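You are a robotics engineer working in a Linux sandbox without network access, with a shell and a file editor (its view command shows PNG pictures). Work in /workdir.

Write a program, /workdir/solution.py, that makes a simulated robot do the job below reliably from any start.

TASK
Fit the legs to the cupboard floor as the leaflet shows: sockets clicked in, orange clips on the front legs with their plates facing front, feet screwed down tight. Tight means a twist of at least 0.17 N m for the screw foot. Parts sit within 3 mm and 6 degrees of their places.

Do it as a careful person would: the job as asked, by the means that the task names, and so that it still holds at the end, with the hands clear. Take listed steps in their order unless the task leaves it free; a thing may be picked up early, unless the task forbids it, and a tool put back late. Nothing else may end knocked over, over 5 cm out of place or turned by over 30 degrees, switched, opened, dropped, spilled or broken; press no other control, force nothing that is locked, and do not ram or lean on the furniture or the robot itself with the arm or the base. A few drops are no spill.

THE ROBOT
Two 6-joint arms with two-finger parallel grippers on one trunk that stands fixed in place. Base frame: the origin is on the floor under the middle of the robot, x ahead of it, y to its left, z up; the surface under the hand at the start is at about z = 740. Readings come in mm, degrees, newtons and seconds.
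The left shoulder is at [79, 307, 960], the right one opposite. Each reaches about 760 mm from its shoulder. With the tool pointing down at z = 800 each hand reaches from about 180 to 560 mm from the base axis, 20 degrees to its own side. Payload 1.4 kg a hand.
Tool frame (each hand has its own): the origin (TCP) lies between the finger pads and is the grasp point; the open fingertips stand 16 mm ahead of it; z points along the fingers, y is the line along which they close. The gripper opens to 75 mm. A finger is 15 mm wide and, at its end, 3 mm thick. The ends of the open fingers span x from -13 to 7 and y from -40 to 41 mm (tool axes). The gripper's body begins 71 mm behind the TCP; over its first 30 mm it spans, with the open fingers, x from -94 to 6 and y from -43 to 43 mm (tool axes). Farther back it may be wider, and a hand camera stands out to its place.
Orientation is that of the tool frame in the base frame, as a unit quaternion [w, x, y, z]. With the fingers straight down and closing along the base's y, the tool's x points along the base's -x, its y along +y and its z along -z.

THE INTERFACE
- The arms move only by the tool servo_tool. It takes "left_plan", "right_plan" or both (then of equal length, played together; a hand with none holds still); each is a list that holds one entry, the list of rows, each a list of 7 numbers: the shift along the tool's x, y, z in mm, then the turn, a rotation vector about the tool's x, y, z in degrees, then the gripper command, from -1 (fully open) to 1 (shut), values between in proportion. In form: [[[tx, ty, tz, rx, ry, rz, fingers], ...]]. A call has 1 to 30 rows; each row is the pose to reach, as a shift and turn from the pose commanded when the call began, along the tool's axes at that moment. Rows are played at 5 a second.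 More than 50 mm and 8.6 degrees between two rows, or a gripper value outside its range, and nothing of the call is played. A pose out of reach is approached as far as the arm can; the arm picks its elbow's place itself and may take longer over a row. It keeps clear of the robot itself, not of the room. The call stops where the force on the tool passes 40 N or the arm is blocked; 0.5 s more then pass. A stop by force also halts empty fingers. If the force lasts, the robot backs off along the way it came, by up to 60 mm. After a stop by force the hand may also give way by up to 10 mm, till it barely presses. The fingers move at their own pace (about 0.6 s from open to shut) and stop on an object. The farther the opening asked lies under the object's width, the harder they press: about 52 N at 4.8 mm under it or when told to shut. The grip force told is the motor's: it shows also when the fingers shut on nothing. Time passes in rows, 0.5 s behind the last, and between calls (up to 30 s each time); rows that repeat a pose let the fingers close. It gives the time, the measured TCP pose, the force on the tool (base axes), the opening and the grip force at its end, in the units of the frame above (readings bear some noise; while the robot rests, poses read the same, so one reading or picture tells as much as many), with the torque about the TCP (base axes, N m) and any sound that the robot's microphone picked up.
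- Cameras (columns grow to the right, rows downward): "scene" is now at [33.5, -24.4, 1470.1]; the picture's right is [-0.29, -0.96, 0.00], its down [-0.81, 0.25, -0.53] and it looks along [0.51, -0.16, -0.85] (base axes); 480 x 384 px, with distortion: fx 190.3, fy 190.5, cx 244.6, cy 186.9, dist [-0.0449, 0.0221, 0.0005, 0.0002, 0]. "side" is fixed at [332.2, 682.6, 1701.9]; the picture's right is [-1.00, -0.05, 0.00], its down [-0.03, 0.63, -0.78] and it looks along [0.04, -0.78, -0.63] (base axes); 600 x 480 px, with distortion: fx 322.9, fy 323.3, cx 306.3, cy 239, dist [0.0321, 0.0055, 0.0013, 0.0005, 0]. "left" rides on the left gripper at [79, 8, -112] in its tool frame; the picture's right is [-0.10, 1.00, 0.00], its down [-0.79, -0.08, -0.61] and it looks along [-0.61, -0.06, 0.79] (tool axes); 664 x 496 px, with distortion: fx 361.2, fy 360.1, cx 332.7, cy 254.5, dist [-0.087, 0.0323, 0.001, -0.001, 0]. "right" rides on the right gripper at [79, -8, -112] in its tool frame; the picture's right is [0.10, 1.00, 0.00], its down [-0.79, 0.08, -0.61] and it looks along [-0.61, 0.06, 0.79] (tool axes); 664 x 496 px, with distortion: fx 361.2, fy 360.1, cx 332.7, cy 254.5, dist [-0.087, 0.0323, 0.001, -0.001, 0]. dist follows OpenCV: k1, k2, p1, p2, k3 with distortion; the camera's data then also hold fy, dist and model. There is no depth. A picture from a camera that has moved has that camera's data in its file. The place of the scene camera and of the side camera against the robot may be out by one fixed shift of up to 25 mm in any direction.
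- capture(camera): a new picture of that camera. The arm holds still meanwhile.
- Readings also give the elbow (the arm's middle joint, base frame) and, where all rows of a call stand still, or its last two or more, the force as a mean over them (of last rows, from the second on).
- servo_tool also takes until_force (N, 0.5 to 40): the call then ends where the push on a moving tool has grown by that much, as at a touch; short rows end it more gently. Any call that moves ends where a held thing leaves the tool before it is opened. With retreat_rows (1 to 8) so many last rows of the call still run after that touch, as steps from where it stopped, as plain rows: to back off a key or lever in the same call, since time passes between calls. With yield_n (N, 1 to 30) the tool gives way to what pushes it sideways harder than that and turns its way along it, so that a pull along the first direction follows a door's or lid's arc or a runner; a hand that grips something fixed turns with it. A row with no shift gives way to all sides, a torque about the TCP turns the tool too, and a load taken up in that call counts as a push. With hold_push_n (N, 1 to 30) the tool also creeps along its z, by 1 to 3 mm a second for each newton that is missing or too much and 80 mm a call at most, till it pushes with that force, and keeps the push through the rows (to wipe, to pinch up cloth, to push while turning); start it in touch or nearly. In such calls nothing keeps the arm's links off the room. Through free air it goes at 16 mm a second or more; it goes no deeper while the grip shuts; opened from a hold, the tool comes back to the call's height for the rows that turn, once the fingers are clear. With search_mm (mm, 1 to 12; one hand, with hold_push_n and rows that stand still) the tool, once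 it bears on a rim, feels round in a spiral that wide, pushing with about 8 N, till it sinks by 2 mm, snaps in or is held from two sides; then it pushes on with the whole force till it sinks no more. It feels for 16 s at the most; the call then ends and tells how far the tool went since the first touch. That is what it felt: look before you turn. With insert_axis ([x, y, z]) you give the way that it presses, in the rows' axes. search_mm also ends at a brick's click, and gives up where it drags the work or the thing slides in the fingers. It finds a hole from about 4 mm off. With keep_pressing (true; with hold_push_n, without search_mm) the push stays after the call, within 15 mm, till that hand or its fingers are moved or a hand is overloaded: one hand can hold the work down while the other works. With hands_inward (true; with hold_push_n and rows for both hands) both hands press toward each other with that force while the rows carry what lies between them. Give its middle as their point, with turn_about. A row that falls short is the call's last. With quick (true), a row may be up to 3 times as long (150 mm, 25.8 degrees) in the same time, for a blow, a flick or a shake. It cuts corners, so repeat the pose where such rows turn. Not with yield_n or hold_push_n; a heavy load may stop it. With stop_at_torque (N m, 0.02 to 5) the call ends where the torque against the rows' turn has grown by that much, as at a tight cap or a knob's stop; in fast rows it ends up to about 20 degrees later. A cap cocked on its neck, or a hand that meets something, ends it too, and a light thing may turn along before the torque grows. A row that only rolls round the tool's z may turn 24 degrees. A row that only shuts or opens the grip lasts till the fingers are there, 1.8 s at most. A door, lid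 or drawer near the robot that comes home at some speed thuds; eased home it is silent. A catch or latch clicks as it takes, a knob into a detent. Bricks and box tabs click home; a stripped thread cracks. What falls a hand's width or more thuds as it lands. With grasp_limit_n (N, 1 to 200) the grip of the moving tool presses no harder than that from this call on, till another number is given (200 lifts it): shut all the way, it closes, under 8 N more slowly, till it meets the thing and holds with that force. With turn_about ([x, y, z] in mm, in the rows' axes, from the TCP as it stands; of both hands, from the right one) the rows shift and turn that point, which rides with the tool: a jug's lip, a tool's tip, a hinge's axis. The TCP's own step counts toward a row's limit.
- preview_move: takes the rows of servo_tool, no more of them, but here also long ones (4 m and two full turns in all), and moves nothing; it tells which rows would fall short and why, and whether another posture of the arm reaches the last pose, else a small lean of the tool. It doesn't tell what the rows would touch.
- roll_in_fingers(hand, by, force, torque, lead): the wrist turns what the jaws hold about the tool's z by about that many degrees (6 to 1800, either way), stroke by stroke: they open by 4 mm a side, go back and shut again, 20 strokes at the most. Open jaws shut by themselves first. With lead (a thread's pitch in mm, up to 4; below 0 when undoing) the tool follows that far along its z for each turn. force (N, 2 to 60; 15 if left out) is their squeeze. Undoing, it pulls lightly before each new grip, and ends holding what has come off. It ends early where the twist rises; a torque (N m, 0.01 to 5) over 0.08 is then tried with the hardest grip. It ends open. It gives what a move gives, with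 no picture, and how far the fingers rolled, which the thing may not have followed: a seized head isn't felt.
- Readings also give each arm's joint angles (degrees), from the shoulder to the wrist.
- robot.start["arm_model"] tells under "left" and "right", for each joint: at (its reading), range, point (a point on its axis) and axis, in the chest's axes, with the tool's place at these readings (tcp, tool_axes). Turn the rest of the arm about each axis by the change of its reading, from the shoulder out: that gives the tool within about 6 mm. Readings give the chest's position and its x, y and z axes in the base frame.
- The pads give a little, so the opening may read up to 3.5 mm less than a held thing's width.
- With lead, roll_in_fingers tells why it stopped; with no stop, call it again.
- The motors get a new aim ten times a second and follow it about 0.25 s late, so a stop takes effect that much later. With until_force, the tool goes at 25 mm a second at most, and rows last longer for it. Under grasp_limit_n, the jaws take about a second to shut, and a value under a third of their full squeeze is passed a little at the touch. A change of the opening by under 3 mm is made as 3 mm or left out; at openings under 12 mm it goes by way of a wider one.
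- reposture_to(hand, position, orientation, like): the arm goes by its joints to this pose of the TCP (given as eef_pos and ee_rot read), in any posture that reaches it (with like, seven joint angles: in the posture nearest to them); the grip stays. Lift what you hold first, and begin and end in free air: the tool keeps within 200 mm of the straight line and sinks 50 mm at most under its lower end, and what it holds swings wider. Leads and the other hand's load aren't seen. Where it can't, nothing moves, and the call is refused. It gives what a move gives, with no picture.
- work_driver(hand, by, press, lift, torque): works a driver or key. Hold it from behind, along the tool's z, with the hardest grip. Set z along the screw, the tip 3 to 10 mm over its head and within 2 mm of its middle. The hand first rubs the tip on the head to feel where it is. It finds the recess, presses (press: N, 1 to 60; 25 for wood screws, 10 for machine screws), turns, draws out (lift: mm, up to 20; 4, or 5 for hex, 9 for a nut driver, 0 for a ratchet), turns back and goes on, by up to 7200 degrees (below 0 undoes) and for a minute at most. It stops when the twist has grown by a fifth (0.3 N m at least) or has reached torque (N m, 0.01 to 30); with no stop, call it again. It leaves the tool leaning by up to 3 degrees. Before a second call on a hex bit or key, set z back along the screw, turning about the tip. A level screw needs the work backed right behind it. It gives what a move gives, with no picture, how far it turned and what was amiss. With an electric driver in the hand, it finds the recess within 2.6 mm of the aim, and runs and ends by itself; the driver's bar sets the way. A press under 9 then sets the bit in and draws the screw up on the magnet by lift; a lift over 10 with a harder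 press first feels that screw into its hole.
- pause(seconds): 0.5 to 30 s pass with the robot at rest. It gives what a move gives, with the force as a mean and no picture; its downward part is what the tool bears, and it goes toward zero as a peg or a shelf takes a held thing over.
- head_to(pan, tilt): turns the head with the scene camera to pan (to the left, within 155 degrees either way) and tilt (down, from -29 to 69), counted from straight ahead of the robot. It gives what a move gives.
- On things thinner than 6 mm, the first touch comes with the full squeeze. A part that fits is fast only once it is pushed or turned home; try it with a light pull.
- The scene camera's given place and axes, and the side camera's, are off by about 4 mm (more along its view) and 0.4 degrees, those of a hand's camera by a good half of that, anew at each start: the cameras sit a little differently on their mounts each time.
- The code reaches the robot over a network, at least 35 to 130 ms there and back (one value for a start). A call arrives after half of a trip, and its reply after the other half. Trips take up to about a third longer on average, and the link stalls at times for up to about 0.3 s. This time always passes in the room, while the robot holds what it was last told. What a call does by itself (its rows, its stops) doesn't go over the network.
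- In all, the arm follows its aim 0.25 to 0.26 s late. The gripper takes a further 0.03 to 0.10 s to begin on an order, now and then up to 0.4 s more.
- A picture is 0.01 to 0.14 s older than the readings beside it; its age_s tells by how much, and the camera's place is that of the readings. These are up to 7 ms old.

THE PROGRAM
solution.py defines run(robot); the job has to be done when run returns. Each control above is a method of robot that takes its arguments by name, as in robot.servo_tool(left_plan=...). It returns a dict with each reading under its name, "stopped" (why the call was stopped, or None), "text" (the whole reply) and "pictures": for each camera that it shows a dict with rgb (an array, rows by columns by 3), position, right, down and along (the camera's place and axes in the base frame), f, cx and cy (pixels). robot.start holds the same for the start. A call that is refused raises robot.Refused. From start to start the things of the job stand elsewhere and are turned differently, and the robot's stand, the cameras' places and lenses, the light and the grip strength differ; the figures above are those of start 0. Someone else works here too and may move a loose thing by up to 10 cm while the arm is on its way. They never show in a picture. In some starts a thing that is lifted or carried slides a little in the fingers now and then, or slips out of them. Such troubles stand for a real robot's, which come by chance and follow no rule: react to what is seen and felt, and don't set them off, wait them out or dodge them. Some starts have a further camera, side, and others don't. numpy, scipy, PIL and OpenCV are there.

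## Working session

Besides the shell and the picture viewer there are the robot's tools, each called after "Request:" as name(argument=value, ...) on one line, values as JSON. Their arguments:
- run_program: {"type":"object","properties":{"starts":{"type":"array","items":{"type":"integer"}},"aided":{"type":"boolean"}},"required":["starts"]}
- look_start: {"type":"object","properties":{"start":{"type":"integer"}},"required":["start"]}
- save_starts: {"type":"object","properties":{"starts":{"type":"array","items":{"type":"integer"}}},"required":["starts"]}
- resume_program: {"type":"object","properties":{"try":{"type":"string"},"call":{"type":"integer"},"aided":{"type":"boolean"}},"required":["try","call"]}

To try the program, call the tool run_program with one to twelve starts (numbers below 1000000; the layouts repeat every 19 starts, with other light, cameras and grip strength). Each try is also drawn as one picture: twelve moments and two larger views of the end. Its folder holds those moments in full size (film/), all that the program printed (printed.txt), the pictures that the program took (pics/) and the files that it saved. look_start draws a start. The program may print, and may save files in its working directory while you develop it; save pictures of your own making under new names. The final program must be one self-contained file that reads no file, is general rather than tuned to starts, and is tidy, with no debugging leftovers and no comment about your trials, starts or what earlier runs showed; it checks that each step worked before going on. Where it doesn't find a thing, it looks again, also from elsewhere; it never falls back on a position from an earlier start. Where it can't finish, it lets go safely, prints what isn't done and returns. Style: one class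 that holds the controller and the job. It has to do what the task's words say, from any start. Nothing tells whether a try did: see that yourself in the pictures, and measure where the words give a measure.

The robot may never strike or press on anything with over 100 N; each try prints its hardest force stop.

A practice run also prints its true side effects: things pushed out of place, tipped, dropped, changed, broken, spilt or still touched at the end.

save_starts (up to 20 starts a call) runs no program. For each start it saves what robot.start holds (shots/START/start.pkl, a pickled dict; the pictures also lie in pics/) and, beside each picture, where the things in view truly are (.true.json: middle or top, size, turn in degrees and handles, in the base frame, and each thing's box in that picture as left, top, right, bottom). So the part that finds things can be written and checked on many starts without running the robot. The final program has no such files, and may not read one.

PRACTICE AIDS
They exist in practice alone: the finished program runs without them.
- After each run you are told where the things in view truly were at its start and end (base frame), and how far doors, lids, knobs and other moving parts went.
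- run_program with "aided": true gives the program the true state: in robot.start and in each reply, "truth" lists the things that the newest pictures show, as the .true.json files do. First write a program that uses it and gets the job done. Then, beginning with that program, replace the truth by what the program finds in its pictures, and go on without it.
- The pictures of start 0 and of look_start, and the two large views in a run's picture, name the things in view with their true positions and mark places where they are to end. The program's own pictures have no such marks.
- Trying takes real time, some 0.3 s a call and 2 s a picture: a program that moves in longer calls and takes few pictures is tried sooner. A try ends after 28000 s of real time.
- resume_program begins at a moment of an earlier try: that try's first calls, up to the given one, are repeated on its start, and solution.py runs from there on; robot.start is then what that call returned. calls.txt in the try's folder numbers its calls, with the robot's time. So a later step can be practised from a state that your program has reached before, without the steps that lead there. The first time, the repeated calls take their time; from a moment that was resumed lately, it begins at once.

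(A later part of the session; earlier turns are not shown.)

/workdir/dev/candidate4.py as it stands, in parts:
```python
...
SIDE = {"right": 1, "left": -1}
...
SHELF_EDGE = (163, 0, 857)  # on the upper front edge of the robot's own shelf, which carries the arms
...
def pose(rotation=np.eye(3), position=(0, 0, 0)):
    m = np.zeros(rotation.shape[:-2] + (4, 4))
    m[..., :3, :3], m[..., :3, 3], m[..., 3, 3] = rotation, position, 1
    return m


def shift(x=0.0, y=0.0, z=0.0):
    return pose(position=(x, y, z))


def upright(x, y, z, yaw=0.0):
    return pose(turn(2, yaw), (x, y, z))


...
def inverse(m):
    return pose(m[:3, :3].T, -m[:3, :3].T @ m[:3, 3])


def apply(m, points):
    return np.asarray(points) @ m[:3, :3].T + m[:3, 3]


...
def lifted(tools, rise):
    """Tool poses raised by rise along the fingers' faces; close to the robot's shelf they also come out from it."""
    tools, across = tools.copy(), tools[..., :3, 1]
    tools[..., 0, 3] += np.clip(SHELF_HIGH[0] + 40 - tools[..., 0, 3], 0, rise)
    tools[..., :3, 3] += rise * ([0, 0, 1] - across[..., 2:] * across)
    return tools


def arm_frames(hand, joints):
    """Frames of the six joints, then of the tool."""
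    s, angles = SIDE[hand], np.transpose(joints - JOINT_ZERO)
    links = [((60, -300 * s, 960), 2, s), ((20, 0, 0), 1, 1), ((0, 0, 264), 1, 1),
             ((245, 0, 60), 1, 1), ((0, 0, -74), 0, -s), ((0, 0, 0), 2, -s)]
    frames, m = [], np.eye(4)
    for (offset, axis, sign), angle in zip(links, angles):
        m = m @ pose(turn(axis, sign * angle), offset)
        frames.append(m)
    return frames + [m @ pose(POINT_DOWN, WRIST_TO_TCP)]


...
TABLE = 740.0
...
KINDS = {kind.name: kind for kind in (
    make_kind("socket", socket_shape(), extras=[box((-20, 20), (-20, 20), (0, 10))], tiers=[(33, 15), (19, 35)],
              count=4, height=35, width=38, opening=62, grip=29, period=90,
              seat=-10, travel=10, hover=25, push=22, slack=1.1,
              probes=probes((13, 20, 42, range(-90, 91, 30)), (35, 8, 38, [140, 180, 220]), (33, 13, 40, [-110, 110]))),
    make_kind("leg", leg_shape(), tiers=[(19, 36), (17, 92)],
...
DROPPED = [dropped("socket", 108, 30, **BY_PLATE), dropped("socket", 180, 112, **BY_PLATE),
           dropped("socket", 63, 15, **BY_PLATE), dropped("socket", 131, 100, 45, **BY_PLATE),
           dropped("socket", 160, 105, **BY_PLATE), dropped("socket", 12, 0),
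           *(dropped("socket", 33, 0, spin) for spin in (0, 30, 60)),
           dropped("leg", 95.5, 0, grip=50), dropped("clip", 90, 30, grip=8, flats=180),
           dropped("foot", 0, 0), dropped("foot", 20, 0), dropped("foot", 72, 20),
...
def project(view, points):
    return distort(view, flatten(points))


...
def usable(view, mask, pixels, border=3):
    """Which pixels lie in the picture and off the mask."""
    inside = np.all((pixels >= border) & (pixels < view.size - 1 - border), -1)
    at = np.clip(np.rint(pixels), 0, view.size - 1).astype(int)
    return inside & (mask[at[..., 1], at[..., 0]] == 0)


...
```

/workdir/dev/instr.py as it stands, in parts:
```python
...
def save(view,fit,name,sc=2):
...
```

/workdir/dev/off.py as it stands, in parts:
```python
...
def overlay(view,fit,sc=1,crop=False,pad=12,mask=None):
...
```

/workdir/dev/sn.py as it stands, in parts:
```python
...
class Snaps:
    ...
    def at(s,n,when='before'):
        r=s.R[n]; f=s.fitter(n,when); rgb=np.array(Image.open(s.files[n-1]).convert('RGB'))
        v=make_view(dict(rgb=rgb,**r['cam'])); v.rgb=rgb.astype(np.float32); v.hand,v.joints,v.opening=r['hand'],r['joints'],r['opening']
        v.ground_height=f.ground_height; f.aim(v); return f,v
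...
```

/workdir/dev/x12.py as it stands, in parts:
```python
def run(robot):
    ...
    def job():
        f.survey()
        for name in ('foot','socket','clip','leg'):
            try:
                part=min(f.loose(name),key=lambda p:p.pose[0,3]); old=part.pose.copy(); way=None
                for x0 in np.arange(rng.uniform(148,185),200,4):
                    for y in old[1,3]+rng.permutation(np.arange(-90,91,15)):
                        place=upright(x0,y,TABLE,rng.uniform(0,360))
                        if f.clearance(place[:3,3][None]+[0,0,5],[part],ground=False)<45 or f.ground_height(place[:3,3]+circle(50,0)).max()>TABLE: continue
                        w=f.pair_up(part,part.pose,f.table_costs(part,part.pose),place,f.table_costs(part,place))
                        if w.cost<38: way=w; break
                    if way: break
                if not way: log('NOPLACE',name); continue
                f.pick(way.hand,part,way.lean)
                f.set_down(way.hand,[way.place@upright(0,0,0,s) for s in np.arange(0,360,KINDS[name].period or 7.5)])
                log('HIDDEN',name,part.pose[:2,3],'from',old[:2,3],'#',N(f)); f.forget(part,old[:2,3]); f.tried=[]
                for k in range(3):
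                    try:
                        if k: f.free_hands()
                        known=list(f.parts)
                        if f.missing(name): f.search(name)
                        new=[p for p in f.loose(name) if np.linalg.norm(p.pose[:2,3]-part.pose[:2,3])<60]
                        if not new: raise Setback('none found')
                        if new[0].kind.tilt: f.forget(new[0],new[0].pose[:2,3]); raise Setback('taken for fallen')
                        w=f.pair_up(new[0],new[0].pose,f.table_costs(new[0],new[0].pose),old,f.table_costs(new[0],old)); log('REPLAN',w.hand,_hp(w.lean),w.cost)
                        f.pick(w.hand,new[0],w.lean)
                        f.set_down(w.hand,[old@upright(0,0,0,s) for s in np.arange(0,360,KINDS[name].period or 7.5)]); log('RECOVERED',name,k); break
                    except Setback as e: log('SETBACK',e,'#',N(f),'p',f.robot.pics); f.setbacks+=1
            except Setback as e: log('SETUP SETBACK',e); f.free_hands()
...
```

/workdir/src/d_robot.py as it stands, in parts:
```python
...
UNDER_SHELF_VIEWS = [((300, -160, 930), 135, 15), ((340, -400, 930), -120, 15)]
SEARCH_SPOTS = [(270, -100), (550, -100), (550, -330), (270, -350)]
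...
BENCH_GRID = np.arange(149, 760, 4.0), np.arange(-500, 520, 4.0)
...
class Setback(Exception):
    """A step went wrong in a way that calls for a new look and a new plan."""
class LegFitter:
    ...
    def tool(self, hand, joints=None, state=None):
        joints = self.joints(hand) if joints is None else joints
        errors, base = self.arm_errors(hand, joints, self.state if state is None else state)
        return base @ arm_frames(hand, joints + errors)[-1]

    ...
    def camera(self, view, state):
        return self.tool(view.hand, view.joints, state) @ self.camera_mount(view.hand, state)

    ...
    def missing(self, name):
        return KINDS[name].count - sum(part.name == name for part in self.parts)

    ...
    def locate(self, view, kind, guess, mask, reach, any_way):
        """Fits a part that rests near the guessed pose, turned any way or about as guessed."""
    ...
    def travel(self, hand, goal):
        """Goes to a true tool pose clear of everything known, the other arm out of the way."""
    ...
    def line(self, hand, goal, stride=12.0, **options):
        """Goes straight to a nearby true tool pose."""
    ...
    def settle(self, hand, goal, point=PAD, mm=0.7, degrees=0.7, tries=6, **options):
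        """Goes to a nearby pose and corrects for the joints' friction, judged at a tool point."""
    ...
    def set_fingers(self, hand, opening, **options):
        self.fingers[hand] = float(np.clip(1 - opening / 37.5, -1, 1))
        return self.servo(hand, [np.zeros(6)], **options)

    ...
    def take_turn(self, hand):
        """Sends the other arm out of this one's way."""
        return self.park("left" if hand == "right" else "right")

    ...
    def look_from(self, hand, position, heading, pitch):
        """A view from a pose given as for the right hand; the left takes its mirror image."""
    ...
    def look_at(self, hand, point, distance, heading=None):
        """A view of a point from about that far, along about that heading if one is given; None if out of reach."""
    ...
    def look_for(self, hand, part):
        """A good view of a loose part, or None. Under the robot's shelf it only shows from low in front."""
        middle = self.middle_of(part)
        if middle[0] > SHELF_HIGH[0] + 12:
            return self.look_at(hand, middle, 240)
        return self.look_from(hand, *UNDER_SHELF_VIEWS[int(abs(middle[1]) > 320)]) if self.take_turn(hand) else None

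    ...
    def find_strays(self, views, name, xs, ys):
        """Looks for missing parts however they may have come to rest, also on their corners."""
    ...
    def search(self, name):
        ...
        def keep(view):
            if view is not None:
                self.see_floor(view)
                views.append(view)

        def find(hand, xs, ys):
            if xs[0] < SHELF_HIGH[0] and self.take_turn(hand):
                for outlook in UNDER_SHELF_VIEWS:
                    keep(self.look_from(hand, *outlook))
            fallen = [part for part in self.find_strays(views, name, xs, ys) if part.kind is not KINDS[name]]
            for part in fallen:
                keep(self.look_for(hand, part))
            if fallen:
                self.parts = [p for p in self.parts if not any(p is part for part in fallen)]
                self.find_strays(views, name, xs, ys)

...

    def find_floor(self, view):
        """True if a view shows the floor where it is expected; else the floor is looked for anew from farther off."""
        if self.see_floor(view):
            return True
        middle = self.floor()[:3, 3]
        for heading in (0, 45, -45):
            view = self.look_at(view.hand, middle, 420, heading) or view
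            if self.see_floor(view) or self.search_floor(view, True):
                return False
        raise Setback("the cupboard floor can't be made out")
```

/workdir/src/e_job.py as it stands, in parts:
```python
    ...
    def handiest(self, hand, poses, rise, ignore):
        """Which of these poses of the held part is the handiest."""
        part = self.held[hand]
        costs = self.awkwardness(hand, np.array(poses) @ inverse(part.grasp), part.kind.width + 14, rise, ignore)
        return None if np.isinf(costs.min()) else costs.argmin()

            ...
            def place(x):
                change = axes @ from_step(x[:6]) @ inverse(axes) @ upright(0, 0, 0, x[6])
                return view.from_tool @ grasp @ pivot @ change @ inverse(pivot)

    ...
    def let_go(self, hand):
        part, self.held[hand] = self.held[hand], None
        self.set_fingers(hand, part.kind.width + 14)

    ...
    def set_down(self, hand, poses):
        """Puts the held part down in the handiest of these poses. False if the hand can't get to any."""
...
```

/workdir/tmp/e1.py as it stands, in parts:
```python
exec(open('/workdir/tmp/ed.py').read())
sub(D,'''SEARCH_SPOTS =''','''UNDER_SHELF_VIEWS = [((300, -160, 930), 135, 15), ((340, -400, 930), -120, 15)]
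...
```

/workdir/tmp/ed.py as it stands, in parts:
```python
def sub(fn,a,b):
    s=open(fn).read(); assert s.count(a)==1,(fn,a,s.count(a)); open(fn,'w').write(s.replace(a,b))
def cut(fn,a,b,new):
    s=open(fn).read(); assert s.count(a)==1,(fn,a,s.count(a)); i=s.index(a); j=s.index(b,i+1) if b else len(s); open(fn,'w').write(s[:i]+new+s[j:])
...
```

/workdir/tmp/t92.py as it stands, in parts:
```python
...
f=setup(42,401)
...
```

```bash
cd /workdir && cat > tmp/e2.py <<'EOF'
exec(open('/workdir/tmp/ed.py').read())
cut(D,'''        def find(hand, xs, ys):''','''    def find_floor''','''        def scan(hand, sights, under_shelf):
            self.set_fingers(hand, 75)
            for (x, y), distance, heading in sights:
                keep(self.look_at(hand, (x, y, TABLE), distance, heading))
            for outlook in UNDER_SHELF_VIEWS if under_shelf and self.take_turn(hand) else []:
                keep(self.look_from(hand, *outlook))

        def find(xs, ys):
            fallen = [part for part in self.find_strays(views, name, xs, ys) if part.kind is not KINDS[name]]
            for part in fallen:
                keep(self.look_for(hand_at(part.pose[1, 3]), part))
            if fallen:
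                self.parts = [p for p in self.parts if not any(p is part for part in fallen)]
                self.find_strays(views, name, xs, ys)

        if near is not None and self.setbacks % 4 < 3:  # at times the whole bench, lest a false find hold it up
            xs, ys = near[:, None] + np.arange(-170, 171, 4.0)
            scan(hand_at(near[1]), [(near, 380, heading) for heading in (-45, 45, 0)], xs[0] < SHELF_EDGE[0])
            find(xs, ys)
        if self.missing(name):
            for hand, side in SIDE.items():
                headings = (np.array([-30, 60]) - 20 * (self.setbacks % 4)) * side
                scan(hand, [((x, y * side), 340, heading) for x, y in SEARCH_SPOTS for heading in headings], True)
            find(*BENCH_GRID)

''')
sub(A,'''def arm_frames(hand, joints):''','''def hand_at(y):
    return "left" if y > 0 else "right"


def arm_frames(hand, joints):''')
s=open('/workdir/dev/x12.py').read()
s=s.replace("for x0 in np.arange(rng.uniform(148,185),200,4):","edge=160 if min(x['centre'][0] for x in robot.start['truth'] if x['name']=='star knob')<300 else 205\n                for x0 in np.arange(edge+rng.uniform(0,14),edge+45,4):")
s=s.replace("if w.cost<38:","if w.cost<30:")
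s=s.replace("""                f.set_down(way.hand,[way.place@upright(0,0,0,s) for s in np.arange(0,360,KINDS[name].period or 7.5)])
""","""                h=way.hand; poses=[way.place@upright(0,0,0,s) for s in np.arange(0,360,KINDS[name].period or 7.5)]
                c=f.handiest(h,poses,30,[]); goal=poses[c or 0]@inverse(part.grasp)
                if c is None or not f.travel(h,lifted(goal,35)) or not f.settle(h,lifted(goal,4),mm=2,tries=3): raise Setback('no way under the shelf')
                f.line(h,shift(z=-8)@goal,2,until_force=8); part.pose=f.tool(h)@part.grasp; f.let_go(h); f.line(h,lifted(f.tool(h),KINDS[name].rise+10))
""")
open('/workdir/dev/x12.py','w').write(s)
EOF
python3 tmp/e2.py && sed -n '/def search(self/,/def find_floor/p' src/d_robot.py && dev/mk.sh dev/x12.py
```

```text
    def search(self, name):
        """Looks for the missing parts of a name: round the place where one was lost, then all over the bench."""
        near, views = self.lost_at.pop(name, None), []

        def keep(view):
            if view is not None:
                self.see_floor(view)
                views.append(view)

        def scan(hand, sights, under_shelf):
            self.set_fingers(hand, 75)
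            for (x, y), distance, heading in sights:
                keep(self.look_at(hand, (x, y, TABLE), distance, heading))
            for outlook in UNDER_SHELF_VIEWS if under_shelf and self.take_turn(hand) else []:
                keep(self.look_from(hand, *outlook))

        def find(xs, ys):
            fallen = [part for part in self.find_strays(views, name, xs, ys) if part.kind is not KINDS[name]]
            for part in fallen:
                keep(self.look_for(hand_at(part.pose[1, 3]), part))
            if fallen:
                self.parts = [p for p in self.parts if not any(p is part for part in fallen)]
                self.find_strays(views, name, xs, ys)

        if near is not None and self.setbacks % 4 < 3:  # at times the whole bench, lest a false find hold it up
            xs, ys = near[:, None] + np.arange(-170, 171, 4.0)
            scan(hand_at(near[1]), [(near, 380, heading) for heading in (-45, 45, 0)], xs[0] < SHELF_EDGE[0])
            find(xs, ys)
        if self.missing(name):
            for hand, side in SIDE.items():
                headings = (np.array([-30, 60]) - 20 * (self.setbacks % 4)) * side
                scan(hand, [((x, y * side), 340, heading) for x, y in SEARCH_SPOTS for heading in headings], True)
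            find(*BENCH_GRID)

    def find_floor(self, view):
```

Request:
run_program(starts=[400,401,403,404], aided=true)

```text
start 400: the program ran to its end; ended at 445 s after 279 calls; force stops 0; side effects: none; picture: runs/045_start400/film.png
truly, at the start (base frame, mm): cupboard floor middle [356.0, 87.0, 749.0], turned -13.0 degrees; cabinet leg middle [193.0, -142.0, 786.0], turned -55.0 degrees; cabinet leg middle [278.0, -112.0, 786.0], turned -102.0 degrees; cabinet leg middle [362.0, -107.0, 786.0], turned -84.0 degrees; cabinet leg middle [486.0, -165.0, 786.0], turned -70.0 degrees; plinth clip middle [278.0, -182.0, 748.0], turned -81.0 degrees; plinth clip middle [399.0, -176.0, 748.0], turned -146.0 degrees; leg socket middle [224.0, 316.0, 757.0], turned -90.0 degrees; screw foot middle [229.0, 395.0, 756.0], turned -164.0 degrees; leg socket middle [308.0, 291.0, 757.0], turned -97.0 degrees; screw foot middle [442.0, 402.0, 756.0], turned -98.0 degrees; leg socket middle [397.0, 289.0, 757.0], turned -90.0 degrees; screw foot middle [339.0, 394.0, 756.0], turned 139.0 degrees; leg socket middle [528.0, 309.0, 757.0], turned -89.0 degrees; screw foot middle [584.0, 397.0, 756.0], turned 105.0 degrees; star knob middle [286.0, 590.0, 832.0], turned -90.0 degrees
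truly, at the end (base frame, mm): cupboard floor middle [356.0, 87.0, 749.0], turned -13.0 degrees; cabinet leg middle [194.0, -143.0, 786.0], turned -106.0 degrees; cabinet leg middle [278.0, -112.0, 786.0], turned -102.0 degrees; cabinet leg middle [362.0, -107.0, 786.0], turned -84.0 degrees; cabinet leg middle [486.0, -165.0, 786.0], turned -70.0 degrees; plinth clip middle [277.0, -180.0, 748.0], turned -81.0 degrees; plinth clip middle [399.0, -176.0, 748.0], turned -146.0 degrees; leg socket middle [219.0, 317.0, 757.0], turned -89.0 degrees; screw foot middle [229.0, 395.0, 756.0], turned -143.0 degrees; leg socket middle [308.0, 291.0, 757.0], turned -97.0 degrees; screw foot middle [442.0, 402.0, 756.0], turned -98.0 degrees; leg socket middle [397.0, 289.0, 757.0], turned -90.0 degrees; screw foot middle [339.0, 394.0, 756.0], turned 139.0 degrees; leg socket middle [528.0, 309.0, 757.0], turned -89.0 degrees; screw foot middle [584.0, 397.0, 756.0], turned 105.0 degrees; star knob middle [286.0, 590.0, 832.0], turned -90.0 degrees

start 401: the program ran to its end; ended at 467 s after 299 calls; force stops 0; side effects: none; picture: runs/045_start401/film.png
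truly, at the start (base frame, mm): cupboard floor middle [327.0, -108.0, 749.0], turned -86.0 degrees; cabinet leg middle [204.0, -326.0, 786.0], turned -94.0 degrees; cabinet leg middle [337.0, -324.0, 786.0], turned -78.0 degrees; cabinet leg middle [405.0, -312.0, 786.0], turned 31.0 degrees; cabinet leg middle [514.0, -268.0, 786.0], turned -52.0 degrees; plinth clip middle [241.0, -412.0, 748.0], turned -72.0 degrees; plinth clip middle [419.0, -399.0, 748.0], turned -140.0 degrees; leg socket middle [214.0, 133.0, 757.0], turned -88.0 degrees; screw foot middle [210.0, 216.0, 756.0], turned 87.0 degrees; leg socket middle [309.0, 101.0, 757.0], turned -106.0 degrees; screw foot middle [333.0, 216.0, 756.0], turned -79.0 degrees; leg socket middle [384.0, 125.0, 757.0], turned -91.0 degrees; screw foot middle [606.0, 156.0, 756.0], turned 102.0 degrees; leg socket middle [494.0, 135.0, 757.0], turned -56.0 degrees; screw foot middle [436.0, 277.0, 756.0], turned 55.0 degrees; star knob middle [286.0, 390.0, 832.0], turned -90.0 degrees
truly, at the end (base frame, mm): cupboard floor middle [327.0, -108.0, 749.0], turned -86.0 degrees; cabinet leg middle [331.0, -105.0, 804.0], turned -143.0 degrees; cabinet leg middle [337.0, -324.0, 786.0], turned -78.0 degrees; cabinet leg middle [405.0, -312.0, 786.0], turned 31.0 degrees; cabinet leg middle [514.0, -268.0, 786.0], turned -52.0 degrees; plinth clip middle [235.0, -412.0, 748.0], turned -72.0 degrees; plinth clip middle [419.0, -399.0, 748.0], turned -140.0 degrees; leg socket middle [215.0, 133.0, 757.0], turned -88.0 degrees; screw foot middle [211.0, 215.0, 756.0], turned 95.0 degrees; leg socket middle [309.0, 101.0, 757.0], turned -106.0 degrees; screw foot middle [333.0, 216.0, 756.0], turned -79.0 degrees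; leg socket middle [384.0, 125.0, 757.0], turned -91.0 degrees; leg socket middle [494.0, 135.0, 757.0], turned -56.0 degrees; star knob middle [286.0, 390.0, 832.0], turned -90.0 degrees; bridge bar middle [311.0, 390.0, 816.0], turned -90.0 degrees; cracked roller middle [286.0, 390.0, 789.0], turned -90.0 degrees

start 403: the program ran to its end; ended at 578 s after 354 calls; force stops 0; side effects: none; picture: runs/045_start403/film.png
truly, at the start (base frame, mm): cupboard floor middle [346.0, 35.0, 749.0], turned -90.0 degrees; cabinet leg middle [227.0, -155.0, 786.0], turned -74.0 degrees; cabinet leg middle [292.0, -184.0, 786.0], turned -89.0 degrees; cabinet leg middle [407.0, -154.0, 786.0], turned -75.0 degrees; cabinet leg middle [480.0, -190.0, 786.0], turned -9.0 degrees; plinth clip middle [279.0, -252.0, 748.0], turned -51.0 degrees; plinth clip middle [394.0, -245.0, 748.0], turned -136.0 degrees; leg socket middle [208.0, 260.0, 757.0], turned -102.0 degrees; screw foot middle [181.0, 341.0, 756.0], turned 106.0 degrees; leg socket middle [294.0, 257.0, 757.0], turned -78.0 degrees; screw foot middle [350.0, 386.0, 756.0], turned 51.0 degrees; leg socket middle [382.0, 298.0, 757.0], turned -101.0 degrees; screw foot middle [563.0, 321.0, 756.0], turned 3.0 degrees; leg socket middle [491.0, 238.0, 757.0], turned 24.0 degrees; screw foot middle [467.0, 439.0, 756.0], turned -134.0 degrees; star knob middle [286.0, 540.0, 832.0], turned -90.0 degrees
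truly, at the end (base frame, mm): cupboard floor middle [346.0, 35.0, 749.0], turned -90.0 degrees; cabinet leg middle [228.0, -153.0, 786.0], turned 15.0 degrees; cabinet leg middle [292.0, -184.0, 786.0], turned -89.0 degrees; cabinet leg middle [407.0, -154.0, 786.0], turned -75.0 degrees; cabinet leg middle [480.0, -190.0, 786.0], turned -9.0 degrees; plinth clip middle [286.0, -243.0, 759.0], turned 79.0 degrees; plinth clip middle [394.0, -245.0, 748.0], turned -136.0 degrees; screw foot middle [164.0, 356.0, 756.0], turned 115.0 degrees; leg socket middle [294.0, 257.0, 757.0], turned -78.0 degrees; screw foot middle [350.0, 386.0, 756.0], turned 51.0 degrees; leg socket middle [382.0, 298.0, 757.0], turned -101.0 degrees; screw foot middle [563.0, 321.0, 756.0], turned 3.0 degrees; leg socket middle [491.0, 238.0, 757.0], turned 24.0 degrees; screw foot middle [467.0, 439.0, 756.0], turned -134.0 degrees; star knob middle [286.0, 540.0, 832.0], turned -90.0 degrees; bridge bar middle [311.0, 540.0, 816.0], turned -90.0 degrees

start 404: the program ran to its end; ended at 806 s after 521 calls; force stops 0; side effects: lg foot on the floor; picture: runs/045_start404/film.png
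truly, at the start (base frame, mm): cupboard floor middle [345.0, -15.0, 749.0], turned -90.0 degrees; cabinet leg middle [202.0, -270.0, 786.0], turned -68.0 degrees; cabinet leg middle [269.0, -206.0, 786.0], turned -83.0 degrees; cabinet leg middle [396.0, -211.0, 786.0], turned -80.0 degrees; cabinet leg middle [497.0, -207.0, 786.0], turned -45.0 degrees; plinth clip middle [299.0, -294.0, 748.0], turned -80.0 degrees; plinth clip middle [489.0, -302.0, 748.0], turned -122.0 degrees; leg socket middle [221.0, 217.0, 757.0], turned -166.0 degrees; screw foot middle [201.0, 301.0, 756.0], turned 140.0 degrees; leg socket middle [311.0, 233.0, 757.0], turned -92.0 degrees; screw foot middle [458.0, 382.0, 756.0], turned -25.0 degrees; leg socket middle [387.0, 214.0, 757.0], turned -110.0 degrees; screw foot middle [360.0, 317.0, 756.0], turned 136.0 degrees; leg socket middle [473.0, 245.0, 757.0], turned -79.0 degrees; screw foot middle [621.0, 296.0, 756.0], turned -51.0 degrees; star knob middle [286.0, 490.0, 832.0], turned -90.0 degrees
truly, at the end (base frame, mm): cupboard floor middle [345.0, -15.0, 749.0], turned -90.0 degrees; cabinet leg middle [175.0, -361.0, 786.0], turned -41.0 degrees; cabinet leg middle [269.0, -206.0, 786.0], turned -83.0 degrees; cabinet leg middle [396.0, -211.0, 786.0], turned -80.0 degrees; cabinet leg middle [497.0, -207.0, 786.0], turned -45.0 degrees; plinth clip middle [296.0, -293.0, 748.0], turned -79.0 degrees; plinth clip middle [489.0, -302.0, 748.0], turned -122.0 degrees; leg socket middle [351.0, -15.0, 775.0], turned -172.0 degrees; screw foot middle [707.0, 209.0, 16.0], turned 4.0 degrees; leg socket middle [313.0, 234.0, 757.0], turned -94.0 degrees; screw foot middle [458.0, 382.0, 756.0], turned -25.0 degrees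; leg socket middle [387.0, 214.0, 757.0], turned -110.0 degrees; screw foot middle [360.0, 317.0, 756.0], turned 136.0 degrees; leg socket middle [473.0, 245.0, 757.0], turned -79.0 degrees; screw foot middle [621.0, 296.0, 756.0], turned -51.0 degrees; star knob middle [286.0, 490.0, 832.0], turned -90.0 degrees
```

```bash
cd /workdir && for d in runs/045_*; do echo $d; sed -n '/^survey/,$p' $d/log.txt | grep -E "HIDDEN|FOUND|SETBACK|REPLAN|RECOVERED|NOPLACE|CRASH|TRAVEL|END" | cut -c1-110; done
```

```text
runs/045_start400
HIDDEN foot [164.9 426.7] from [228.4 397.6] # 67
FOUND foot [([168.0, 428.0], 0, 0)] 3.0s []
FOUND foot [([160.0, 444.0], 35, 72)] 2.8s []
SETBACK taken for fallen # 90 p 30
FOUND foot [([168.0, 428.0], 0, 0)] 2.1s []
FOUND foot [([168.0, 428.0], 0, 0)] 2.9s []
REPLAN left (-0.0, 15) 21.645932497871826
RECOVERED foot 1
HIDDEN socket [164.  258.7] from [223.6 318.5] # 149
FOUND socket [([165.0, 258.0], 13, 0)] 6.3s []
REPLAN left (-0.0, 30) 25.16031558770659
RECOVERED socket 0
HIDDEN clip [ 173.6 -223.5] from [ 286.8 -177.9] # 197
FOUND clip [([173.0, -225.0], -76, 0)] 2.0s []
REPLAN right (-7.5, 25) 21.086786893054345
RECOVERED clip 0
HIDDEN leg [ 179.8 -126.6] from [ 194.1 -141.4] # 242
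FOUND leg [([181.0, -125.0], 9, 0)] 5.6s []
REPLAN right (15.0, 10) 42.53354216476497
RECOVERED leg 0
END 445.2 279 70 cpu 55
runs/045_start401
HIDDEN foot [172.2 218.7] from [209.8 217.9] # 66
FOUND foot [([172.0, 219.0], 0, 0)] 3.0s []
FOUND foot [] 2.7s [([173.0, 217.0, 756.0], 0), ([333.0, 216.0, 756.0], 0), ([606.0, 156.0, 756.0], 0), ([436.
FOUND foot [([172.0, 219.0], 0, 0)] 4.3s []
REPLAN left (-0.0, 15) 21.072995124078687
RECOVERED foot 0
HIDDEN socket [169.3 105.3] from [214.  135.3] # 197
FOUND socket [([176.0, 107.0], 33, 0)] 7.2s []
REPLAN left (-0.0, 20) 12.231784294536295
RECOVERED socket 0
HIDDEN clip [ 168.7 -465. ] from [ 249.9 -409. ] # 247
FOUND clip [([172.0, -465.0], -149, 0)] 2.7s []
REPLAN right (-82.5, 20) 21.35037523804595
RECOVERED clip 0
SETUP SETBACK no way under the shelf
END 466.7 299 77 cpu 48
runs/045_start403
HIDDEN foot [165.3 356.2] from [182.3 340.9] # 68
FOUND foot [] 1.2s [([164.0, 356.0, 756.0], 0), ([350.0, 386.0, 756.0], 0), ([563.0, 321.0, 756.0], 0), ([467.
FOUND foot [] 4.1s [([164.0, 356.0, 756.0], 0), ([350.0, 386.0, 756.0], 0), ([563.0, 321.0, 756.0], 0), ([467.
SETBACK none found # 149 p 46
FOUND foot [([167.0, 357.0], 0, 0)] 2.7s []
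REPLAN left (-7.5, 25) 29.72643314282506
SETBACK the fingers did not get round a foot # 227 p 67
REPLAN left (-7.5, 25) 34.84514207284751
SETBACK the fingers did not get round a foot # 235 p 68
SETUP SETBACK a socket is not where it was
SETUP SETBACK the fingers did not get round a clip
HIDDEN leg [ 179.7 -187.4] from [ 226.7 -156. ] # 263
FOUND leg [([179.0, -187.0], 35, 0)] 9.0s []
REPLAN right (-0.0, 10) 23.27029587108424
RECOVERED leg 0
END 577.7 354 97 cpu 64
runs/045_start404
HIDDEN foot [168.2 302.1] from [201.1 301.3] # 68
TRAVEL FAILED left [152.6 307.1 981.1] [208.  369.9 976.1] # 72
FOUND foot [] 1.8s [([166.0, 303.0, 756.0], 0), ([458.0, 382.0, 756.0], 0), ([360.0, 317.0, 756.0], 0), ([621.
FOUND foot [] 3.8s [([166.0, 303.0, 756.0], 0), ([458.0, 382.0, 756.0], 0), ([360.0, 317.0, 756.0], 0), ([621.
SETBACK none found # 153 p 48
FOUND foot [] 2.9s [([166.0, 303.0, 756.0], 0), ([458.0, 382.0, 756.0], 0), ([360.0, 317.0, 756.0], 0), ([621.
SETBACK none found # 222 p 68
FOUND foot [] 3.8s [([166.0, 303.0, 756.0], 0), ([458.0, 382.0, 756.0], 0), ([360.0, 317.0, 756.0], 0), ([621.
SETBACK none found # 290 p 88
SETUP SETBACK no way under the shelf
HIDDEN clip [ 169.9 -369.8] from [ 306.1 -294.8] # 328
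FOUND clip [([169.0, -371.0], -90, 0)] 3.8s []
REPLAN right (-15.0, 30) 21.989203750488713
RECOVERED clip 0
HIDDEN leg [ 173.1 -362.9] from [ 201.7 -272.6] # 425
FOUND leg [([174.0, -362.0], 90, 0)] 8.5s []
REPLAN right (15.0, 35) 45.37829229236854
SETBACK the fingers did not get round a leg # 505 p 139
REPLAN right (15.0, 30) 45.13761724756826
SETBACK the fingers did not get round a leg # 513 p 140
REPLAN right (15.0, 30) 51.71854505731929
SETBACK the fingers did not get round a leg # 521 p 141
END 806.2 521 141 cpu 77
```

```bash
cd /workdir && cat > tmp/t95.py <<'EOF'
exec(open('/workdir/dev/sn.py').read())
ims=[]
for st,pics,xy in ((404,range(22,31),(166,303)),(403,range(22,31),(164,356)),(401,range(22,32),(173,217)),(400,range(22,32),(166,427))):
    S=Snaps(45,st)
    for n in pics:
        f,v=S.at(n,'after'); g=upright(*xy,TABLE); c=apply(g,np.concatenate(KINDS['foot'].rough.solids))
        vis=usable(v,v.robot,project(v,apply(v.from_world,c))).mean()
        if vis<0.6: continue
        out=[]
        for kind in [KINDS['foot']]+[k for k in DROPPED if k.name=='foot' and not k.tilt]:
            fit=f.locate(v,kind,g,v.robot,8,True); out.append(f'{fit.support:.2f}/{fit.count} {fit.moved[:2]}')
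            fit.args=v,kind.rough,v.robot
            if len(ims)<24: ims.append(cv2.resize(overlay(v,fit,3,True,20,v.robot),(220,200)))
        print(st,n,v.camera[:3,3],f'vis {vis:.2f}',out)
while len(ims)%6: ims.append(ims[0]*0)
Image.fromarray(np.vstack([np.hstack(ims[i:i+6]) for i in range(0,len(ims),6)])).save('tmp/a.png')
EOF
python3 tmp/t95.py
```

```text
404 23 [199.1 312.7 944.5] vis 0.62 ['0.21/63 [-2.3 -1.5]', '0.27/59 [-6.2  0.4]']
404 24 [198.2 311.7 912.6] vis 0.64 ['0.24/86 [ 0.2 -3.6]', '0.28/81 [-3.7  1.6]']
404 27 [ 382.2  234.  1017.7] vis 1.00 ['0.60/89 [ 1. -0.]', '0.88/95 [0.7 0.2]']
404 28 [ 387.6  298.4 1017.6] vis 0.78 ['0.54/72 [0.3 0.8]', '0.90/73 [-0.1  1. ]']
403 26 [ 383.3  303.8 1017.8] vis 1.00 ['0.60/78 [0.9 0.2]', '0.69/84 [0.9 0.2]']
401 22 [ 212.4  261.4 1115.2] vis 0.64 ['0.09/54 [7.  1.4]', '0.18/39 [-8.6  3.6]']
401 25 [ 216.8  272.7 1115.1] vis 0.64 ['1.00/36 [-1.3  2.3]', '1.00/36 [-1.3  2.3]']
401 26 [ 182.4  217.4 1120.5] vis 0.61 ['1.00/34 [-1.3  2.4]', '1.00/34 [-1.3  2.4]']
401 27 [ 210.9  274.4 1115.9] vis 0.64 ['0.97/36 [-1.   1.8]', '0.97/36 [-1.   1.8]']
401 28 [ 378.2  228.7 1020.3] vis 1.00 ['0.69/68 [-0.6  2.1]', '0.76/72 [-0.7  2.1]']
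401 30 [ 379.5  233.4 1017. ] vis 1.00 ['0.70/69 [-0.9  2. ]', '0.85/73 [-1.1  2. ]']
400 29 [ 386.5  303.6 1016.1] vis 1.00 ['0.78/59 [2.1 0.7]', '0.92/66 [2. 1.]']
400 30 [ 386.4  305.1 1015.1] vis 1.00 ['0.29/59 [-3.1  0.9]', '0.91/66 [2.5 1.5]']
```

View /workdir/tmp/a.png

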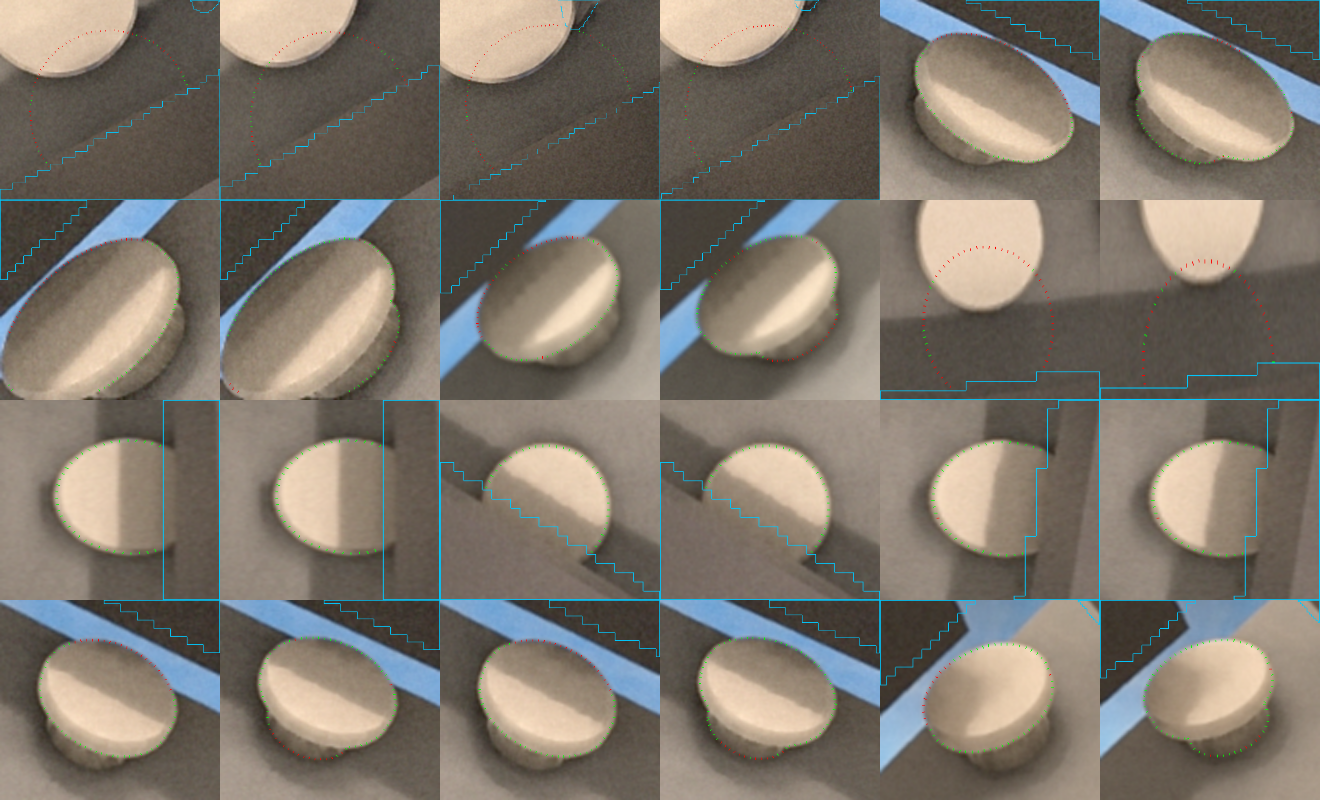

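```bash
cd /workdir && sed -n '/# 149 p 46/,/HIDDEN leg/p' runs/045_start403/log.txt | grep -vE "measure" | grep -vE "locate.* sup 0.[0-5]" | cut -c1-290 | sed -n '/^REPLAN/,$p' | head -40; echo; sed -n '/HIDDEN leg/,$p' runs/045_start404/log.txt | sed -n '/^REPLAN/,$p' | grep -v measure | cut -c1-290 | head -14
```

```text
REPLAN left (-7.5, 25) 29.72643314282506
   locate p67 foot 0 sup 0.98 n 64 [-0.1 -0.7  0. ] -0.0 true ([164.0, 356.0, 756.0], 115.0, 0)
  #224 t=354.1 servo l {'until_force': 16} F [0.2, -1.0, 0.5] Tz 0.05 w 74.5 0.1 | left hand out of reach, approached as far as the arm can: row 4 (row 4: the arm would meet the robot's body; short by 12.0 mm and 0.0 degrees)
  #225 t=354.9 servo l {'until_force': 16} F [-0.1, -0.9, 1.3] Tz 0.1 w 74.5 0.0 | left hand out of reach, approached as far as the arm can: row 1 (row 1: the arm would meet the robot's body; short by 7.0 mm and 0.0 degrees)
  #226 t=355.8 servo l {'until_force': 16} F [0.1, 0.2, 1.0] Tz 0.02 w 74.5 0.0 | left hand out of reach, approached as far as the arm can: row 1 (row 1: the arm would meet the robot's body; short by 7.0 mm and 0.0 degrees)
  #227 t=356.6 servo l {'until_force': 16} F [0.3, -0.7, 1.4] Tz 0.0 w 74.5 0.2 | left hand out of reach, approached as far as the arm can: row 1 (row 1: the arm would meet the robot's body; short by 7.0 mm and 0.0 degrees)
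   settle False [ 8.3 -0.7 10.2] [0.5 0.1 0. ]  # 227
SETBACK the fingers did not get round a foot # 227 p 67
  #228 t=357.4 servo l {} F [0.2, -0.3, 1.1] Tz 0.05 w 74.5 0.0 | left hand out of reach, approached as far as the arm can: row 1 (row 1: the arm would meet the robot's body; short by 9.0 mm and 0.0 degrees)
REPLAN left (-7.5, 25) 34.84514207284751
   locate p68 foot 0 sup 0.91 n 64 [-0.3 -0.2  0. ] 0.0 true ([164.0, 356.0, 756.0], 115.0, 0)
  #232 t=361.2 servo l {'until_force': 16} F [1.2, -0.9, 2.4] Tz 0.01 w 74.5 0.1 | left hand out of reach, approached as far as the arm can: row 3 (row 3: the arm would meet the robot's body; short by 4.0 mm and 0.0 degrees)
  #233 t=362.0 servo l {'until_force': 16} F [0.7, -1.1, 1.1] Tz -0.04 w 74.5 0.0 | left hand out of reach, approached as far as the arm can: row 1 (row 1: the arm would meet the robot's body; short by 8.0 mm and 0.0 degrees)
  #234 t=362.8 servo l {'until_force': 16} F [0.2, -1.0, 1.5] Tz 0.06 w 74.5 0.1 | left hand out of reach, approached as far as the arm can: row 1 (row 1: the arm would meet the robot's body; short by 8.0 mm and 0.0 degrees)
  #235 t=363.6 servo l {'until_force': 16} F [-0.2, 0.4, 2.2] Tz 0.0 w 74.5 0.0 | left hand out of reach, approached as far as the arm can: row 1 (row 1: the arm would meet the robot's body; short by 8.0 mm and 0.0 degrees)
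   settle False [ 9.9 -0.8 12. ] [-0.1 -0.  -0.6]  # 235
SETBACK the fingers did not get round a foot # 235 p 68
SETUP SETBACK a socket is not where it was
   locate p71 clip 0 sup 0.90 n 190 [ 1.5 -2.8  0. ] -0.6 true ([279.0, -252.0, 748.0], -51.0, 0)
  #246 t=386.7 servo r {'until_force': 16} F [-0.6, 0.5, 6.0] Tz -0.05 w 60.1 0.6 | 
  #247 t=387.7 servo r {'until_force': 16} F [-3.1, 2.5, 5.7] Tz -0.08 w 60.3 1.3 | 
  #248 t=388.6 servo r {'until_force': 16} F [-2.0, 3.7, 10.2] Tz -0.17 w 60.5 2.2 | 
  #249 t=389.5 servo r {'until_force': 16} F [-3.1, 3.3, 4.9] Tz -0.09 w 60.3 1.7 | 
   settle False [ 1.7 -3.4 -2. ] [-0.8 -1.3 -0.5]  # 249
SETUP SETBACK the fingers did not get round a clip
   locate p72 leg 0 sup 0.99 n 103 [-0.2 -1.5  0. ] 0.5 true ([227.0, -155.0, 786.0], -74.0, 0)
  #255 t=408.0 servo r {'until_force': 16} F [0.1, 1.6, -0.5] Tz -0.05 w 56.0 0.0 | 
   settle True [-0.2  0.4 -0.3] [-0.2 -0.1 -0.1]  # 255
  #256 t=409.2 servo r {'grasp_limit_n': 200} F [-1.9, 0.0, 1.2] Tz -0.02 w 26.5 51.3 | 
   held p73 sup 0.98/1 n 57 [-1.5  0.1  0.7  0.2 -0.3  0.  -0.6]
PICKED right leg w 27.2 # 258 410.7
   settle True [-0.4 -1.4  1.9] [ 0.5 -0.2 -0.5] rel [116.3 -89.4 -17.1] yaw 36.7 tilt 0.4 # 260
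  #261 t=414.9 servo r {'until_force': 8} F [2.2, 0.3, 0.9] Tz -0.02 w 26.5 50.5 | stopped in row 4 (right hand): the force on the tool changed by as much as was asked; the commanded pose now lies on the row's line, as far along as the tool got
  PUSH 8 rel [115.8 -89.9 -20.3] yaw 36.6 tilt 0.5 None # 261
HIDDEN leg [ 179.7 -187.4] from [ 226.7 -156. ] # 263

REPLAN right (15.0, 35) 45.37829229236854
   locate p139 leg 0 sup 0.93 n 56 [-0.6 -0.9  0. ] -5.7 true ([175.0, -361.0, 786.0], -41.0, 0)
  #502 t=788.1 servo r {'until_force': 16} F [-0.3, -0.4, 1.3] Tz -0.05 w 55.4 0.1 | right hand out of reach, approached as far as the arm can: row 5 (row 5: the arm would meet the robot's body; short by 10.0 mm and 0.0 degrees)
  #503 t=788.8 servo r {'until_force': 16} F [0.9, 0.5, 0.6] Tz -0.04 w 55.4 0.0 | right hand out of reach, approached as far as the arm can: row 1 (row 1: the arm would meet the robot's body; short by 12.0 mm and 0.0 degrees)
  #504 t=789.6 servo r {'until_force': 16} F [-0.4, 0.0, 1.3] Tz -0.01 w 55.4 0.2 | right hand out of reach, approached as far as the arm can: row 1 (row 1: the arm would meet the robot's body; short by 11.0 mm and 0.0 degrees)
  #505 t=790.3 servo r {'until_force': 16} F [-0.2, 0.3, 1.0] Tz 0.0 w 55.4 0.1 | right hand out of reach, approached as far as the arm can: row 1 (row 1: the arm would meet the robot's body; short by 11.0 mm and 0.0 degrees)
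   settle False [ 9.9  0.4 19.8] [-0.1  0.4 -0.3]  # 505
SETBACK the fingers did not get round a leg # 505 p 139
REPLAN right (15.0, 30) 45.13761724756826
   locate p140 leg 0 sup 0.85 n 47 [-0.2  0.1  0. ] -2.5 true ([175.0, -361.0, 786.0], -41.0, 0)
  #510 t=796.1 servo r {'until_force': 16} F [0.3, 1.2, 1.8] Tz 0.0 w 55.4 0.0 | right hand out of reach, approached as far as the arm can: row 5 (row 5: the arm would meet the robot's body; short by 12.0 mm and 0.0 degrees)
  #511 t=796.8 servo r {'until_force': 16} F [0.4, 0.4, 0.2] Tz -0.03 w 55.4 0.1 | right hand out of reach, approached as far as the arm can: row 1 (row 1: the arm would meet the robot's body; short by 8.0 mm and 0.0 degrees)
  #512 t=797.6 servo r {'until_force': 16} F [-1.0, 0.7, 0.4] Tz 0.0 w 55.4 0.1 | right hand out of reach, approached as far as the arm can: row 1 (row 1: the arm would meet the robot's body; short by 6.0 mm and 0.0 degrees)
  #513 t=798.3 servo r {'until_force': 16} F [0.2, 1.6, 0.2] Tz -0.02 w 55.4 0.1 | right hand out of reach, approached as far as the arm can: row 1 (row 1: the arm would meet the robot's body; short by 9.0 mm and 0.0 degrees)
```

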